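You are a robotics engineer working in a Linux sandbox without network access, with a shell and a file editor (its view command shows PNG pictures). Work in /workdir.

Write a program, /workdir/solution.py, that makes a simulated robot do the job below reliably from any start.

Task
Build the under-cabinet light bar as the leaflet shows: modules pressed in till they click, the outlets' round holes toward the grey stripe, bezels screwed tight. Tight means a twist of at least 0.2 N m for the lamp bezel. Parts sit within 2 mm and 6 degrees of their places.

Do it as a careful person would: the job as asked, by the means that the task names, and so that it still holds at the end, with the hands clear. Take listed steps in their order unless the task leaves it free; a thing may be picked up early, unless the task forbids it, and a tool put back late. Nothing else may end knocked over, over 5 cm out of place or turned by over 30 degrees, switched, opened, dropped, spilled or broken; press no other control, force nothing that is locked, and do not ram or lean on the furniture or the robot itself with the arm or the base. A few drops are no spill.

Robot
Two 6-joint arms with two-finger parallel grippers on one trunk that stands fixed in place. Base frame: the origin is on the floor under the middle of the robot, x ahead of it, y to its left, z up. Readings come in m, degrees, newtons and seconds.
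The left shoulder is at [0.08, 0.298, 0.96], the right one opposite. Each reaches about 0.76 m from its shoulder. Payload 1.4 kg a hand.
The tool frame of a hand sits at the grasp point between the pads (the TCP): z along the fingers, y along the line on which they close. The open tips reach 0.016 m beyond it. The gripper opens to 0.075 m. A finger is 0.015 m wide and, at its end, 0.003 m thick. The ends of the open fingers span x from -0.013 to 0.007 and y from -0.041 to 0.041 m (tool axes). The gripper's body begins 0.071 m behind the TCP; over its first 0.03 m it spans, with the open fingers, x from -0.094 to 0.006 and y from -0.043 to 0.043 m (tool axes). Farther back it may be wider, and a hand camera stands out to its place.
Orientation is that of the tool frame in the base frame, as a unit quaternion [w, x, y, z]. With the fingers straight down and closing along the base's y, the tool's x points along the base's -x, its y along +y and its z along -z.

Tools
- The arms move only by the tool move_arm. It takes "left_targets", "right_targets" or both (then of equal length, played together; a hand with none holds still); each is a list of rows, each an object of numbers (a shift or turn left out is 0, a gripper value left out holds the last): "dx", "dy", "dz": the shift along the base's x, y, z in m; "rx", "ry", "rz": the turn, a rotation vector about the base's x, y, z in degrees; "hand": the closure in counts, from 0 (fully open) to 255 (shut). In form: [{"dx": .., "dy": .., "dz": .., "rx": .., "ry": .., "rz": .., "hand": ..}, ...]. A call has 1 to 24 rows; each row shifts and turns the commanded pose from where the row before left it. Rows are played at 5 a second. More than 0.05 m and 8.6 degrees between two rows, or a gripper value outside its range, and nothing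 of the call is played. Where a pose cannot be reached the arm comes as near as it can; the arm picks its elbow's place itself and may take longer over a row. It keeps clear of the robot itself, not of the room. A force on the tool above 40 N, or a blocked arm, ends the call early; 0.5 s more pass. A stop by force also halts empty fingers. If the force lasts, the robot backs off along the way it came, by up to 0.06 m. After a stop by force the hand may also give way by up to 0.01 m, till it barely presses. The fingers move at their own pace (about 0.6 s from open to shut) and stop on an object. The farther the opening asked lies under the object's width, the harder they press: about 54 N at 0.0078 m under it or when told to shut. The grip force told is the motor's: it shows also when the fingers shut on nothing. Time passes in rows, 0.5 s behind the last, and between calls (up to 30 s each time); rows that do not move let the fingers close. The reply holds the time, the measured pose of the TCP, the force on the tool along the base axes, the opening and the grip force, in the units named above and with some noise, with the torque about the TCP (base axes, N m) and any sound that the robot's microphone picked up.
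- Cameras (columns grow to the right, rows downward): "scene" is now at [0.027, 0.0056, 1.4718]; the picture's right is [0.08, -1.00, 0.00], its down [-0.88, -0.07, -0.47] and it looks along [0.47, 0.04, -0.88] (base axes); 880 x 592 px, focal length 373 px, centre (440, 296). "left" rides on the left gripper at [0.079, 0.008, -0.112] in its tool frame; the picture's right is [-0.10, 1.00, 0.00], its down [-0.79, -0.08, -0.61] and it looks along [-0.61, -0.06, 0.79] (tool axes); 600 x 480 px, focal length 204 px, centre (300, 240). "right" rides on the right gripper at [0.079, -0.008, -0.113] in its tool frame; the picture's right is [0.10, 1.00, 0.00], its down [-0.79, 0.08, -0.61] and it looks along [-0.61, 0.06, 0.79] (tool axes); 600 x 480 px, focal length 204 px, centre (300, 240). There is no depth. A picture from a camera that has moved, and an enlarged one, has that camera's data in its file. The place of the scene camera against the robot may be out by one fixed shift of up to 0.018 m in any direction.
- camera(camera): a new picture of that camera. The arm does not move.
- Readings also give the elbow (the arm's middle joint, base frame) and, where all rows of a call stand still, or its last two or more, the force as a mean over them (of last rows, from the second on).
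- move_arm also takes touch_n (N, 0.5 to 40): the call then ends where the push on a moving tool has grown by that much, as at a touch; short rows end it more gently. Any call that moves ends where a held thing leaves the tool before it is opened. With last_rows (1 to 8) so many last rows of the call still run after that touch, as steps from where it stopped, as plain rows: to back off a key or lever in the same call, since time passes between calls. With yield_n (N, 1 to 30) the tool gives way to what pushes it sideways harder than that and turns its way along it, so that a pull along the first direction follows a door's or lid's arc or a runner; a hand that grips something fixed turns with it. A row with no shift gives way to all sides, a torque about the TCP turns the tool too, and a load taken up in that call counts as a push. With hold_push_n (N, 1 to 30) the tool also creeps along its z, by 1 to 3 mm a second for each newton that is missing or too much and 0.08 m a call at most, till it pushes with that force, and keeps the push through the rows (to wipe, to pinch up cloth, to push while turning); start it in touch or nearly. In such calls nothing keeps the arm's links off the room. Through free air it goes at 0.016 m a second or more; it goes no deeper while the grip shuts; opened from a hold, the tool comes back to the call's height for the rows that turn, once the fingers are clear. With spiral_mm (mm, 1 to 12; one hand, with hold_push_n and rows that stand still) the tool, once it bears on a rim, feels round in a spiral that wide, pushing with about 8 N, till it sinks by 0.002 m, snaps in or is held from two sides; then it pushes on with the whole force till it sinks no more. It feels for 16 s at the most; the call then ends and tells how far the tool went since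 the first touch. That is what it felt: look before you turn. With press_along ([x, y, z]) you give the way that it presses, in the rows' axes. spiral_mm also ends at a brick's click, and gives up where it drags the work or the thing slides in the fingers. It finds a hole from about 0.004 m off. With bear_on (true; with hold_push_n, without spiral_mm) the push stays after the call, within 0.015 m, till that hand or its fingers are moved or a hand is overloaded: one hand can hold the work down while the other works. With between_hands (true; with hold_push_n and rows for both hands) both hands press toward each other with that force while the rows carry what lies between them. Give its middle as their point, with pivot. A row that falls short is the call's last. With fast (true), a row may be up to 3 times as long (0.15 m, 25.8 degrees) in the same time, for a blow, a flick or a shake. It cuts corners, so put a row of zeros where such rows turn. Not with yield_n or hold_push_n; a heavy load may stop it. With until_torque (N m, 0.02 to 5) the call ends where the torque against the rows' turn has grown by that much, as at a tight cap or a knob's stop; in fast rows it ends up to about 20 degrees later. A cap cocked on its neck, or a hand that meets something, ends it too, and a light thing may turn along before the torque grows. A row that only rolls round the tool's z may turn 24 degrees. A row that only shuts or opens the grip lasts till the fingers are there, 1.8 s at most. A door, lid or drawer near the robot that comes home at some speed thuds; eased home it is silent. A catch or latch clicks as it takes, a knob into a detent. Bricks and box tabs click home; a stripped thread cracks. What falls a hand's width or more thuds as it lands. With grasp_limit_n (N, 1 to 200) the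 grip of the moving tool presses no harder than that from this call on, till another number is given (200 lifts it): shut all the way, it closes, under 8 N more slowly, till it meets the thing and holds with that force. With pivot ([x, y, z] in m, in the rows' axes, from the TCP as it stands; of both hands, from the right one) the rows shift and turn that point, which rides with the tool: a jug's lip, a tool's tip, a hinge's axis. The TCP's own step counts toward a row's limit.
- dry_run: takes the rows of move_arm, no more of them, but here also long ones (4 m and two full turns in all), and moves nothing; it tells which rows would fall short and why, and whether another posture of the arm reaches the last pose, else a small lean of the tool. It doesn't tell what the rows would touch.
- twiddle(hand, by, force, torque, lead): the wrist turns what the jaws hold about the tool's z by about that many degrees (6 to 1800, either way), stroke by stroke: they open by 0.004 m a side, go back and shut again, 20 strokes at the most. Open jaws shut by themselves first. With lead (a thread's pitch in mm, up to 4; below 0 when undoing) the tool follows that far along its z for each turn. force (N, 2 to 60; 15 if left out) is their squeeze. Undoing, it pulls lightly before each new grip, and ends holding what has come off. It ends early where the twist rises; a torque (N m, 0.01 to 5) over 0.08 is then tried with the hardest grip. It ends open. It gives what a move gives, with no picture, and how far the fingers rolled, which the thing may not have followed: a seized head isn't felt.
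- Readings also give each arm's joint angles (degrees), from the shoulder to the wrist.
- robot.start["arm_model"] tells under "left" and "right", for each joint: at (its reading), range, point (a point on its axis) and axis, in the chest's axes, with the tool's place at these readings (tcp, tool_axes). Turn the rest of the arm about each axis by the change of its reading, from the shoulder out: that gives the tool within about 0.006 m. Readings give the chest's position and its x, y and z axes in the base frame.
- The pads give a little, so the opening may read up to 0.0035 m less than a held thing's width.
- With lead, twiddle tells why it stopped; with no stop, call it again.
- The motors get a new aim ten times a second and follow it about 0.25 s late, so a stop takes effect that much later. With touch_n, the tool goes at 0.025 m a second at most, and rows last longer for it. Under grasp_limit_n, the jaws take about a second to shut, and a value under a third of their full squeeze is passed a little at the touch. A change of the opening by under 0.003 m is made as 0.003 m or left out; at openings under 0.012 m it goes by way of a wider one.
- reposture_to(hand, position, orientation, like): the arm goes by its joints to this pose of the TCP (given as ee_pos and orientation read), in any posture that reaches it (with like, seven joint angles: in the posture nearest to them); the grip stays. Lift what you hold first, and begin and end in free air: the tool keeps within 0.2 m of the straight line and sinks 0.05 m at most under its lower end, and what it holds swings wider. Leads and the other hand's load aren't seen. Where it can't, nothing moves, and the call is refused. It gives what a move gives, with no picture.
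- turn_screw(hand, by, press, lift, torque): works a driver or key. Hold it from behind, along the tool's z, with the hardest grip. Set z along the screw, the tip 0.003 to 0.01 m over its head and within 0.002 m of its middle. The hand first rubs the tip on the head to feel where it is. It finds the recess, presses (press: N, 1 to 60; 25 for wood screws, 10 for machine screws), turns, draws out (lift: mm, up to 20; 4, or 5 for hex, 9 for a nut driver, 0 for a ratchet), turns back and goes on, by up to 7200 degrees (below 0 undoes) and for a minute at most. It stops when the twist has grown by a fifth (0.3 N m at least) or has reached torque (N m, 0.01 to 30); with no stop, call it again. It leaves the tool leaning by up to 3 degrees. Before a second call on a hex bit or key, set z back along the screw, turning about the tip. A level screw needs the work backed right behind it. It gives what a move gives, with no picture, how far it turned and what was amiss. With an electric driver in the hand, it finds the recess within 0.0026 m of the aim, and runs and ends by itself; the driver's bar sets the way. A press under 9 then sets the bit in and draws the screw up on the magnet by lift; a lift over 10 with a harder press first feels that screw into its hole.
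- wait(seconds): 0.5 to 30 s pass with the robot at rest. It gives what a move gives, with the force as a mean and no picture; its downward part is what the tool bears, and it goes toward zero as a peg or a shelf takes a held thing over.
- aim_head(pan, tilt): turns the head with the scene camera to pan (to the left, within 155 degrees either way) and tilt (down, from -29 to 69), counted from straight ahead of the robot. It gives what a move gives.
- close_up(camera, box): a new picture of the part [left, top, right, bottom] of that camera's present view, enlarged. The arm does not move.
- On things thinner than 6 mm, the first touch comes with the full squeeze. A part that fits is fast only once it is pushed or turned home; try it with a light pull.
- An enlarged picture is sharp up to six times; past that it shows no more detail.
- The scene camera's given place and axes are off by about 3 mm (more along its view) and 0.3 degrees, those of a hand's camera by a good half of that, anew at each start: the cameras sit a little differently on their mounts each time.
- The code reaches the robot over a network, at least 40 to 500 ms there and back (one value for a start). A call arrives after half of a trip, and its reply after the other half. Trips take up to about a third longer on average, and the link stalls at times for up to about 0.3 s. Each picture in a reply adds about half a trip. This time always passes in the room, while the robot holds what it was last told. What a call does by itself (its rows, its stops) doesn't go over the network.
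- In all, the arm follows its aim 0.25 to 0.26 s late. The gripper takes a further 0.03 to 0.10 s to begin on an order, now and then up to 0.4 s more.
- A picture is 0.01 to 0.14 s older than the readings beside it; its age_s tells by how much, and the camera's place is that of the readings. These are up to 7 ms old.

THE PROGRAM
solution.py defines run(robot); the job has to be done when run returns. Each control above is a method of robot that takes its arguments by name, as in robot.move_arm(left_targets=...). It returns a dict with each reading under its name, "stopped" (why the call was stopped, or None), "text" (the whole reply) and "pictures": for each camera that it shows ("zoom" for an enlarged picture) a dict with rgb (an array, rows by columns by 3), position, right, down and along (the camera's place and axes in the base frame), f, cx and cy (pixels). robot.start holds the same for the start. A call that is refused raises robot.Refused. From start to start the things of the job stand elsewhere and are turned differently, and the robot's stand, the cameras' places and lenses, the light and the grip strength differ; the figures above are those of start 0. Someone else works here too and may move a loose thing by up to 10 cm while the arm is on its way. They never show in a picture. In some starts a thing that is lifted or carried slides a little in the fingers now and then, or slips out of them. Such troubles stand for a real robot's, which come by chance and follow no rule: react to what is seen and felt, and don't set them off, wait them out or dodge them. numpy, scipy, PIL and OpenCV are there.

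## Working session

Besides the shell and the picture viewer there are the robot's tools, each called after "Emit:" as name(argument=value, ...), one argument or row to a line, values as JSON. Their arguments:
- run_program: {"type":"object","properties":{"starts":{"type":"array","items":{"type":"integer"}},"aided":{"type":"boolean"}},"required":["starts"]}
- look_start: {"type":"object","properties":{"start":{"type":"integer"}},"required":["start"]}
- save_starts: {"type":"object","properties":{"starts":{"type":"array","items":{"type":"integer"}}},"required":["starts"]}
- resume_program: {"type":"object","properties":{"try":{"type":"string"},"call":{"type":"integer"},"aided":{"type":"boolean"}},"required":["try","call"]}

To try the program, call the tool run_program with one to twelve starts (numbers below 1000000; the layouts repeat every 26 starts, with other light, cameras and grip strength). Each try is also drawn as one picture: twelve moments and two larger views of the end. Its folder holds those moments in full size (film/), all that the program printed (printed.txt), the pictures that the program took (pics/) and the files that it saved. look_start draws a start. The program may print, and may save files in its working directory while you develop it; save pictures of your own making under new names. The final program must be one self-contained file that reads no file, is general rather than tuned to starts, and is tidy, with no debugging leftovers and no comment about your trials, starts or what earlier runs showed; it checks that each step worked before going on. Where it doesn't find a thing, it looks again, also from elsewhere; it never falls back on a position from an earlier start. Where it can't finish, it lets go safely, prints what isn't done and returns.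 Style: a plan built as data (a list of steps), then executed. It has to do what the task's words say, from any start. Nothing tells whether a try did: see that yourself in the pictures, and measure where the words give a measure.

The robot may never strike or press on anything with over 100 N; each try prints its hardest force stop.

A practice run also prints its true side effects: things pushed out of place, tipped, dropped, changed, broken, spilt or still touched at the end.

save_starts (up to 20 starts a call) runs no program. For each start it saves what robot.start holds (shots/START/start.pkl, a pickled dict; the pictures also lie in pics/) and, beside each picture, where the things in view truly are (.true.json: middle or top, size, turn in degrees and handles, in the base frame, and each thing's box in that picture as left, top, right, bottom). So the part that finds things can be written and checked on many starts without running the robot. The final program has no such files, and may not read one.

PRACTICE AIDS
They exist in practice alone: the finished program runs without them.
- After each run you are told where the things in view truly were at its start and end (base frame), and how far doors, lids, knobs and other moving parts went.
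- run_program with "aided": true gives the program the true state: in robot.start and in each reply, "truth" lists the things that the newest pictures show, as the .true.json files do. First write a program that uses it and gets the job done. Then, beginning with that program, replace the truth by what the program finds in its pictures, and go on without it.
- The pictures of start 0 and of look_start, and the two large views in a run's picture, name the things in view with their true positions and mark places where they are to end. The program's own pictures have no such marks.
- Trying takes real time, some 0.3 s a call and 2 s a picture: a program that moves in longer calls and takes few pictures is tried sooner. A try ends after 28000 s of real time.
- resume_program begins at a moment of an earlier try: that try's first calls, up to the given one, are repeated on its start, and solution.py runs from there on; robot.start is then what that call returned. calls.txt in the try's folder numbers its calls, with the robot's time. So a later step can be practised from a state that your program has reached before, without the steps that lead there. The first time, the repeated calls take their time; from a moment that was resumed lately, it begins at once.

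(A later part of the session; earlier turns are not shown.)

```bash
cd /workdir && for x in "036_start37 44 106" "034_start6 72 151" "032_start9 48 96"; do set -- $x; echo "## $1"; awk -v a=$2 -v b=$3 '$1+0>=a && $1+0<=b' runs/$1/out.txt | cut -c1-120; done
```

```text
## 036_start37
  46   look 0.88 [ 1.3  0.6 -1.8  0.  -0.3  0.7] bar 0.87 [528.1 -28.    0. ]
  47   settle [-1.8  1.1  0.8]
  49   bear [-4.8 -0.9 26.1 -0.5 -6.6 -0.4] [ 0.  -1.8 -3. ]
  50   bear [ 0.3 -0.5 26.  -0.2 -7.  -0.2] [ 1.6 -1.8 -3. ]
  51   bear [ 5.  -0.7 26.1 -0.2 -8.  -0.1] [ 2.3 -1.8 -3. ]
  52   bear [ 4.6 -0.3 27.   1.3 -1.6 -0.3] [ 0.  -1.8 -3. ]
  53   sunk [ 5.   2.2 27.   1.4 -1.4 -0.1] 0.0
  56   look 0.91 [ 1.1  0.8 -1.5  0.4 -0.1  0.5] bar 0.83 [527.5 -26.2   0.1]
  56   in? [ 5.9  0.7 29.6  1.9 -1.2 -0.4]
  62   look 0.82 [ 1.3  0.6 -1.7  0.1 -0.4  0.6] bar 0.87 [528.4 -27.4   0.2]
  63   settle [-1.6  3.3  0.5]
  64   settle [0.6 0.6 0.7]
  66   bear [-3.7 -1.8 26.7 -0.2 -6.9  0.2] [ 0.  -1.8 -3. ]
  67   bear [ 0.4 -1.9 26.7 -0.1 -7.2  0. ] [ 1.6 -1.8 -3. ]
  68   bear [ 4.9 -1.8 26.7 -0.1 -8.2  0.1] [ 2.3 -1.8 -3. ]
  69   bear [ 4.6 -1.7 27.6  1.2 -1.4 -0.2] [ 0.  -1.8 -3. ]
  70   sunk [ 4.8  1.1 27.5  1.3 -1.1 -0. ] 0.0
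  73   look 0.85 [ 1.   0.9 -1.4  0.4 -0.1  0.3] bar 0.84 [527.8 -25.7   0.2]
  73   in? [ 5.1  0.3 29.6  1.9 -0.9  0. ]
  79   look 0.83 [ 1.3  0.6 -1.7 -0.1 -0.4  0.6] bar 0.86 [528.2 -27.    0.3]
  80   settle [-2.1  3.9  0.7]
  81   settle [-1.   0.8  0.3]
  83   bear [-5.3 -1.9 26.6 -0.2 -6.8  0.1] [ 0.  -1.8 -3. ]
  84   bear [-1.  -2.2 26.7 -0.1 -7.3 -0.1] [ 1.6 -1.8 -3. ]
  85   bear [-0.3 -2.  26.7 -0.1 -7.4 -0.1] [ 2.3 -1.8 -3. ]
  86   bear [ 5.7 -2.3 26.9  0.  -8.2  0. ] [ 3.  -1.8 -3. ]
  87   bear [ 5.  -2.  27.5  1.3 -2.  -0.2] [ 0.  -1.8 -3. ]
  88   sunk [ 5.5  0.9 27.3  1.5 -1.3  0.1] 0.0
  91   look 0.89 [ 1.1  1.  -1.4  0.5 -0.2  0.4] bar 0.83 [527.5 -26.1   0.2]
  91   in? [ 5.8  1.  29.6  2.3 -1.3  0.1]
  95   look 0.78 [ 1.2  1.  -1.5  0.7 -0.5  0.5] bar 0.86 [528.3 -26.8   0.3]
  96   settle [-0.3  1.2  1.9]
  98   bear [-8.9 -1.2 21.9 -0.3 -6.  -0.1] [ 0.  -1.8 -3. ]
  99   bear [-3.1 -1.4 21.9 -0.2 -6.8  0.1] [ 1.6 -1.8 -3. ]
 100   bear [ 0.9 -1.3 20.5 -0.1 -7.4  0.2] [ 2.3 -1.8 -3. ]
 101   bear [ 0.  -1.4 14.3  1.  -0.8  0.1] [ 0.  -1.8 -3. ]
 102   sunk [-0.9  1.5  8.6  1.2 -0.   0.2] 0.0
 105   look 0.78 [ 1.2  1.  -1.5  0.6 -0.3  0.4] bar 0.83 [527.7 -25.7   0.3]
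 105   in? [-0.3  1.2  9.4  1.3  0.   0.3]
## 034_start6
  72   bear [-6.5 -2.1 26.2 -0.3 -6.5 -0.2] [ 0.  -1.8 -3. ]
  73   bear [-5.9 -2.1 26.4 -0.3 -6.2 -0.2] [ 1.6 -1.8 -3. ]
  74   bear [ 0.8 -2.1 26.4 -0.3 -7.3 -0.3] [ 2.3 -1.8 -3. ]
  75   bear [ 4.2 -2.2 26.2 -0.3 -8.  -0.3] [ 3.  -1.8 -3. ]
  76   bear [ 5.1 -2.  26.8 -0.1 -1.6 -0.4] [ 0.  -1.8 -3. ]
  77   sunk [ 5.  -0.4 26.9  0.1 -1.  -0.2] 0.0
  80   look 0.90 [-0.   0.6 -0.1  0.1  0.2  0.1] bar 0.82 [512.8  74.2   0.2]
  80   in? [ 6.  -0.5 29.2  0.3 -1.4 -0.1]
  84   look 0.89 [-0.3  0.7 -0.1 -0.1  0.9  0.4] bar 0.85 [512.9  74.5   0.5]
  85   settle [-3.2 -0.  -1.8]
  87   settle [0.9 0.3 3.7]
  88   settle [0.3 0.9 3. ]
  89   settle [0.1 0.7 2.5]
  91   bear [-4.  -1.4 26.  -0.5 -6.9 -0.4] [ 0.  -1.8 -3. ]
  92   bear [-1.3 -1.5 26.1 -0.6 -7.2 -0.4] [ 1.6 -1.8 -3. ]
  93   bear [ 3.9 -1.3 25.7 -0.5 -8.2 -0.4] [ 2.3 -1.8 -3. ]
  94   bear [ 5.4 -1.3 26.7 -0.4 -1.4 -0.4] [ 0.  -1.8 -3. ]
  95   sunk [ 5.4  0.3 26.6 -0.1 -1.1 -0.4] 0.0
  98   look 0.90 [-0.3  0.6 -0.  -0.1  0.8  0.4] bar 0.82 [513.5  75.    0.3]
  98   in? [ 5.2 -0.4 28.7 -0.4 -1.4  0. ]
 102   look 0.88 [-0.4  0.6  0.1 -0.3  1.   0.4] bar 0.86 [513.3  74.6   0.5]
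 103   settle [0.8 2.1 3.3]
 104   settle [0.5 2.1 2.7]
 105   settle [0.8 1.8 2.3]
 107   bear [-5.6 -1.3 26.5 -0.2 -7.  -0.3] [ 0.  -1.8 -3. ]
 108   bear [-5.1 -1.3 26.7 -0.2 -7.1 -0.3] [ 1.6 -1.8 -3. ]
 109   bear [-4.9 -1.3 26.8 -0.2 -6.7 -0.3] [ 2.3 -1.8 -3. ]
 110   bear [-4.6 -1.3 26.9 -0.2 -6.8 -0.3] [ 3.  -1.8 -3. ]
 111   bear [ 3.4 -1.4 26.8 -0.2 -8.5 -0.3] [ 3.7 -1.8 -3. ]
 112   bear [ 2.3 -1.4 27.4 -0.  -1.7 -0.4] [ 0.  -1.8 -3. ]
 113   sunk [ 3.   0.  27.7  0.2 -0.8 -0.3] 0.0
 116   look 0.76 [-0.2  0.5 -0.1  0.2  0.7  0.1] bar 0.81 [513.1  74.7   0.3]
 116   in? [ 3.  -0.1 28.5  0.7 -1.3 -0.3]
 120   look 0.91 [-0.4  0.6  0.1 -0.1  1.   0.5] bar 0.86 [513.5  74.5   0.6]
 121   settle [-0.2  0.2  2.2]
 122   settle [-2.6  0.3 -2.1]
 124   settle [-0.8  0.4  1.5]
 126   bear [-7.4 -2.  26.6 -0.7 -6.5 -0. ] [ 0.  -1.8 -3. ]
 127   bear [-3.3 -1.8 26.5 -0.7 -7.  -0. ] [ 1.6 -1.8 -3. ]
 128   bear [ 2.9 -1.9 26.3 -0.6 -8.  -0. ] [ 2.3 -1.8 -3. ]
 129   bear [ 2.7 -1.9 27.4 -0.5 -1.4 -0.1] [ 0.  -1.8 -3. ]
 130   sunk [ 2.8 -0.2 27.2 -0.2 -0.9  0. ] 0.0
 133   look 0.89 [-0.3  0.6  0.  -0.2  0.9  0.5] bar 0.83 [513.2  74.8   0.3]
 133   in? [ 3.9 -0.2 28.8 -0.1 -1.2  0.3]
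 137   look 0.86 [-0.3  0.6  0.1 -0.2  1.   0.5] bar 0.84 [513.7  74.8   0.5]
 138   settle [-1.3  0.6  1.6]
 140   bear [-6.6 -2.5 20.5 -0.3 -5.9  0.1] [ 0.  -1.8 -3. ]
 141   bear [ 0.4 -2.4 21.  -0.3 -6.6  0.1] [ 1.6 -1.8 -3. ]
 142   bear [ 0.8 -2.4 21.2 -0.3 -6.5  0.1] [ 2.3 -1.8 -3. ]
 143   bear [ 0.9 -2.1 21.1 -0.3 -6.5  0.1] [ 3.  -1.8 -3. ]
 144   bear [ 3.4 -2.4 21.5 -0.3 -7.1 -0.1] [ 3.7 -1.8 -3. ]
 145   bear [ 7.4 -2.5 21.7 -0.3 -7.8 -0.1] [ 4.4 -1.8 -3. ]
 146   bear [ 6.7 -2.5 17.7 -0.2 -1.2 -0.2] [ 0.  -1.8 -3. ]
 147   sunk [ 6.5 -0.6 12.2  0.2 -0.8 -0.1] 0.0
 150   look 0.75 [-0.1  0.5 -0.3  0.2  0.7  0. ] bar 0.84 [516.4  74.4  -0.5]
 150   in? [-0.2  0.5 12.4  0.6 -1.2  0.7]
## 032_start9
  48   look 0.75 [ 0.2 -0.6 -0.3  0.2 -0.2  0.2] bar 0.87 [575.6  85.    1.2]
  49   settle [0.6 1.5 2.4]
  50   settle [-1.6  1.8 -2.8]
  51   settle [-1.1  0.1 -4.4]
  52   settle [ 0.1 -0.5 -3.8]
  55   bear [-4.3 -2.  26.8 -0.2 -6.8 -0.2] [ 0.  -1.8 -3. ]
  56   bear [-4.  -2.  26.8 -0.2 -6.9 -0.2] [ 1.6 -1.8 -3. ]
  57   bear [-0.9 -2.  27.  -0.2 -7.2 -0.3] [ 2.3 -1.8 -3. ]
  58   bear [ 5.3 -1.6 27.1 -0.1 -8.3 -0.1] [ 3.  -1.7 -3. ]
  59   bear [ 4.1 -1.6 27.6 -0.1 -1.5 -0.2] [ 0.  -1.8 -3. ]
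  60   sunk [ 4.2 -0.3 27.3  0.1 -1.3 -0.1] 0.0
  63   look 0.78 [-0.  -0.6  0.1 -0.1  0.   0.2] bar 0.85 [574.9  85.4   1.2]
  63   in? [ 5.1 -0.2 29.5  0.  -1.2  0.1]
  67   look 0.83 [ 0.1 -0.6 -0.  -0.3 -0.3  0.6] bar 0.86 [575.9  85.2   1.4]
  68   settle [-0.8  0.6  3.6]
  69   settle [-1.1  0.8  1.6]
  71   bear [-3.8 -2.2 26.9 -0.3 -6.7 -0. ] [ 0.  -1.8 -3. ]
  72   bear [ 1.  -2.2 27.  -0.3 -7.3 -0. ] [ 1.6 -1.8 -3. ]
  73   bear [ 4.5 -1.9 27.  -0.3 -7.7 -0. ] [ 2.3 -1.8 -3. ]
  74   bear [ 7.1 -1.9 27.3 -0.2 -1.6 -0. ] [ 0.  -1.8 -3. ]
  75   sunk [ 7.2 -0.2 27.2  0.  -1.6 -0. ] 0.0
  78   look 0.78 [ 0.1 -0.7  0.1 -0.2 -0.2  0.2] bar 0.84 [574.9  85.7   1.3]
  78   in? [ 8.   0.1 29.5  0.1 -1.4 -0.1]
  84   look 0.77 [-0.9 -0.7  0.1 -0.5 -1.9  0.2] bar 0.87 [575.6  85.7   1.4]
  85   settle [-0.6  1.4  3. ]
  86   settle [-0.5  0.9  0.6]
  88   bear [-7.9 -2.3 22.5 -0.3 -6.7 -0.3] [ 0.  -1.8 -3. ]
  89   bear [-7.5 -2.3 22.4 -0.3 -6.6 -0.3] [ 1.6 -1.8 -3. ]
  90   bear [-7.1 -2.2 22.5 -0.3 -6.6 -0.3] [ 2.3 -1.7 -3. ]
  91   bear [ 0.5 -2.3 19.  -0.3 -7.8 -0.4] [ 3.  -1.7 -3. ]
  92   bear [-2.4 -2.2  9.6 -0.1 -0.2 -0.4] [ 0.  -1.8 -3. ]
  95   look 0.93 [ 0.1 -0.8  0.2 -0.5 -0.4  0.2] bar 0.84 [575.2  85.4   1.2]
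  95   in? [-0.4  0.   9.7  0.3  1.3 -0. ]
```

```bash
cd /workdir && cat > /tmp/k.py <<'E'
import re,glob,numpy as np
R=[]
for f in sorted(glob.glob('/workdir/runs/03[0-9]_start*/out.txt')):
    step='';B=[]
    for l in open(f):
        if '=====' in l: step=l.split('===== ')[1].strip(); B=[]
        if 'cover' not in step: continue
        m=re.match(r' *(\d+)   bear \[([^\]]*)\]',l)
        if m: B.append(np.array(m[2].split(),float))
        m=re.match(r' *(\d+)   in\? \[([^\]]*)\]',l)
        if m and B:
            o=np.array(m[2].split(),float); R.append((B[0][0],B[0][2],B[0][5],f[14:26],m[1],step[:5],[float(b[0]) for b in B[1:-1]],o[:3])); B=[]
for r in sorted(R,key=lambda r:r[0]): print(*r, 'OK' if r[-1][2]<18 else 'FAIL')
E
python /tmp/k.py
```

```text
Traceback (most recent call last):
  File "/tmp/k.py", line 6, in <module>
    if '=====' in l: step=l.split('===== ')[1].strip(); B=[]
                          ~~~~~~~~~~~~~~~~~^^^
IndexError: list index out of range
```

```bash
cd /workdir && sed -i "s/l.split('===== ')\[1\].strip()/l.split('=====')[1].strip()/" /tmp/k.py && python /tmp/k.py
```

```text
-12.0 21.7 0.0 030_start2/o 150 right [-8.6, -3.1, -0.7, 2.3] [0.4 0.9 8.9] OK
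-8.9 21.9 -0.1 036_start37/ 105 left  [-3.1, 0.9] [-0.3  1.2  9.4] OK
-8.6 20.7 -0.3 032_start5/o 87 left  [-2.7, -2.3, 0.6, 3.6] [0.6 0.8 7.5] OK
-8.3 21.6 0.2 030_start3/o 201 right [-5.3, -4.0, -2.7, -1.7, -0.7] [2.  0.5 9.9] OK
-8.3 20.5 0.1 036_start38/ 157 right [-4.3, -1.7, 0.1, 0.4, 0.8] [-1.2  0.4 12.3] OK
-8.2 21.1 -0.1 036_start36/ 121 left  [-5.6, -5.0, 1.6] [ 0.3  0.3 13.1] OK
-8.1 22.3 0.1 036_start52/ 78 left  [-7.2, -4.4, 1.8] [-0.3 -0.1 11.9] OK
-8.0 20.9 -0.3 036_start36/ 82 left  [-1.8, -1.2, 1.7, 1.7, 2.4] [-0.1  0.2 17.3] OK
-7.9 22.5 -0.3 032_start9/o 95 left  [-7.5, -7.1, 0.5] [-0.4  0.   9.7] OK
-7.7 22.3 0.0 032_start5/o 141 right [-7.2, -5.9, 1.8] [ 0.4  0.5 11.4] OK
-7.7 21.7 0.2 034_start8/o 150 right [-0.3, 1.2, 1.5, 1.9, 2.2] [-0.5  0.8 12.4] OK
-7.7 21.1 0.2 036_start38/ 83 left  [-4.9, 0.2] [-0.   0.9 11. ] OK
-7.5 23.3 -0.2 030_start0/o 91 left  [-5.1, -3.0, 0.7, 1.1] [-0.9  0.6 11.8] OK
-7.4 26.6 -0.0 034_start6/o 133 left  [-3.3, 2.9] [ 3.9 -0.2 28.8] FAIL
-7.2 21.3 0.1 034_start10/ 140 right [-5.6, -1.2, 1.9] [-0.3  1.1 11.7] OK
-7.1 21.7 0.3 030_start0/o 150 right [-2.3, -0.3, 0.1] [-1.3 -0.1 13.1] OK
-7.1 21.9 0.2 036_start37/ 182 right [-0.9, 1.0, 1.3] [0.7 1.  9.3] OK
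-7.0 29.5 -1.0 036_start36/ 104 left  [-4.9, -4.6, 2.3] [ 11.5 -19.9  30.9] FAIL
-6.9 21.4 0.4 036_start36/ 179 right [-3.7, -3.2, 1.4, 1.7] [-0.9  0.6  8.7] OK
-6.8 21.8 0.0 034_start11/ 134 right [-5.7, -5.0, 1.7] [ 0.6  1.8 10.5] OK
-6.8 21.6 0.5 036_start52/ 160 right [-1.9, 0.1] [ 0.1  1.3 13.4] OK
-6.6 21.6 -0.3 034_start11/ 78 left  [-0.9, 1.4, 1.6] [ 0.5  0.4 12.2] OK
-6.6 20.5 0.1 034_start6/o 150 left  [0.4, 0.8, 0.9, 3.4, 7.4] [-0.2  0.5 12.4] OK
-6.5 26.2 -0.2 034_start6/o 80 left  [-5.9, 0.8, 4.2] [ 6.  -0.5 29.2] FAIL
-6.4 21.7 0.4 032_start4/o 110 right [-5.9, -5.0, 1.7] [0.5 0.8 9.2] OK
-6.3 26.5 0.0 032_start4/o 59 left  [-1.8, 1.6, 2.0] [ 2.6  0.2 23.8] FAIL
-6.2 22.3 -0.1 030_start2/o 116 left  [-0.6, 1.2, 1.6] [-0.4  0.8  9.5] OK
-6.2 26.4 -0.1 030_start7/o 100 left  [-0.8] [ 0.   0.4 13.9] OK
-6.0 27.0 -0.4 034_start8/o 58 left  [-1.9, -1.1, 2.5, 3.0] [ 6.5  0.3 29.9] FAIL
-5.9 21.9 0.0 034_start8/o 73 left  [-0.1, 0.1] [-0.   0.8  9.3] OK
-5.7 23.0 0.3 030_start7/o 169 right [0.7] [-0.6  0.9 12.1] OK
-5.6 22.1 -0.3 032_start1/o 62 left  [-5.1, -4.6, -1.0, 2.1, 2.4] [-0.1  0.6  8.3] OK
-5.6 26.5 -0.3 034_start6/o 116 left  [-5.1, -4.9, -4.6, 3.4] [ 3.  -0.1 28.5] FAIL
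-5.5 22.5 0.3 032_start9/o 150 right [-1.1, -0.8, 1.5, 1.8] [-0.9  0.9 13. ] OK
-5.4 22.7 -0.2 030_start3/o 126 left  [-5.0, -2.1, 2.4] [-0.3 -0.1 11.8] OK
-5.3 21.7 0.3 032_start1/o 127 right [-2.0, 0.5, 0.9] [-0.1  0.5 13.5] OK
-5.3 26.6 0.1 036_start37/ 91 left  [-1.0, -0.3, 5.7] [ 5.8  1.  29.6] FAIL
-5.2 21.3 -0.2 034_start10/ 84 left  [-1.0, -0.6, 2.3] [0.3 0.3 9.4] OK
-5.0 27.5 -0.4 030_start2/o 100 left  [-4.3, -3.9, 3.6] [ 3.   0.4 29.5] FAIL
-4.8 26.6 0.3 030_start3/o 164 right [-0.4, 0.8, 1.6, 3.6] [-5.  -0.1 29.6] FAIL
-4.8 22.4 0.0 034_start6/o 226 right [-1.4] [-0.7  1.  10.7] OK
-4.8 26.7 -0.3 036_start36/ 62 left  [-0.9, 4.3] [12.2  0.2 28.6] FAIL
-4.8 26.1 -0.4 036_start37/ 56 left  [0.3, 5.0] [ 5.9  0.7 29.6] FAIL
-4.8 26.7 0.3 036_start37/ 166 right [-0.9, 1.2, 5.3] [-6.3  0.3 29. ] FAIL
-4.6 26.5 0.1 032_start5/o 126 right [1.7, 2.6] [-6.5  0.3 29. ] FAIL
-4.3 27.9 -0.2 032_start4/o 73 left  [0.8] [ 0.5  0.1 12.4] OK
-4.3 26.8 -0.2 032_start9/o 63 left  [-4.0, -0.9, 5.3] [ 5.1 -0.2 29.5] FAIL
-4.3 27.0 -0.4 036_start38/ 69 left  [-3.8, -3.4, 5.4] [ 4.8  0.6 29.8] FAIL
-4.2 27.0 0.4 034_start8/o 132 right [-3.6, -3.3, 3.4] [-3.2  1.1 29.2] FAIL
-4.1 27.6 -0.1 030_start0/o 75 left  [-3.5, -2.4, 2.7] [ 3.2  0.4 29.7] FAIL
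-4.0 26.0 -0.4 034_start6/o 98 left  [-1.3, 3.9] [ 5.2 -0.4 28.7] FAIL
-3.8 26.9 -0.0 032_start9/o 78 left  [1.0, 4.5] [ 8.   0.1 29.5] FAIL
-3.7 27.4 -0.5 030_start3/o 110 left  [-3.1, -2.7, 5.9] [ 5.  -0.4 29.8] FAIL
-3.7 26.7 0.2 036_start37/ 73 left  [0.4, 4.9] [ 5.1  0.3 29.6] FAIL
-3.1 26.9 0.2 030_start3/o 181 right [1.2, 1.5, 2.5] [-5.6  0.2 29.9] FAIL
-2.9 28.0 0.7 030_start7/o 154 right [-0.4, 3.2] [-3.   0.4 29.4] FAIL
-2.8 29.6 -0.3 032_start5/o 68 left  [0.3, 0.6, 16.2] [14.9 -9.2 27.7] FAIL
```

```bash
cd /workdir; ls; ls src dev; wc -l src/*
```

```text
dev
pics
runs
shots
solution.py
src
start0
dev:
__pycache__
brief.sh
build.py
calib.py
dbg.py
exp.py
fit0.py
layouts.pkl
lib.py
load.py
replay.py
rooms.pkl
sheet.py
show.sh
src_032
src_034
src_036
stats.py
sub.py
t_count.py
t_exam.py
t_findbar.py
t_gather.py
t_marks.py
t_moves.py
t_plan.py
t_reach.py
t_refit.py
t_rooms.py
t_spare.py
t_stripe.py
t_survey.py
t_turn.py
topple.py

src:
a_geometry.py
b_shapes.py
c_vision.py
d_tracker.py
e_arm.py
f_survey.py
g_planner.py
h_bench.py
i_handler.py
j_fitter.py
k_main.py
   165 src/a_geometry.py
   354 src/b_shapes.py
   107 src/c_vision.py
   217 src/d_tracker.py
   214 src/e_arm.py
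   295 src/f_survey.py
   278 src/g_planner.py
   198 src/h_bench.py
   273 src/i_handler.py
   347 src/j_fitter.py
   156 src/k_main.py
  2604 total
```

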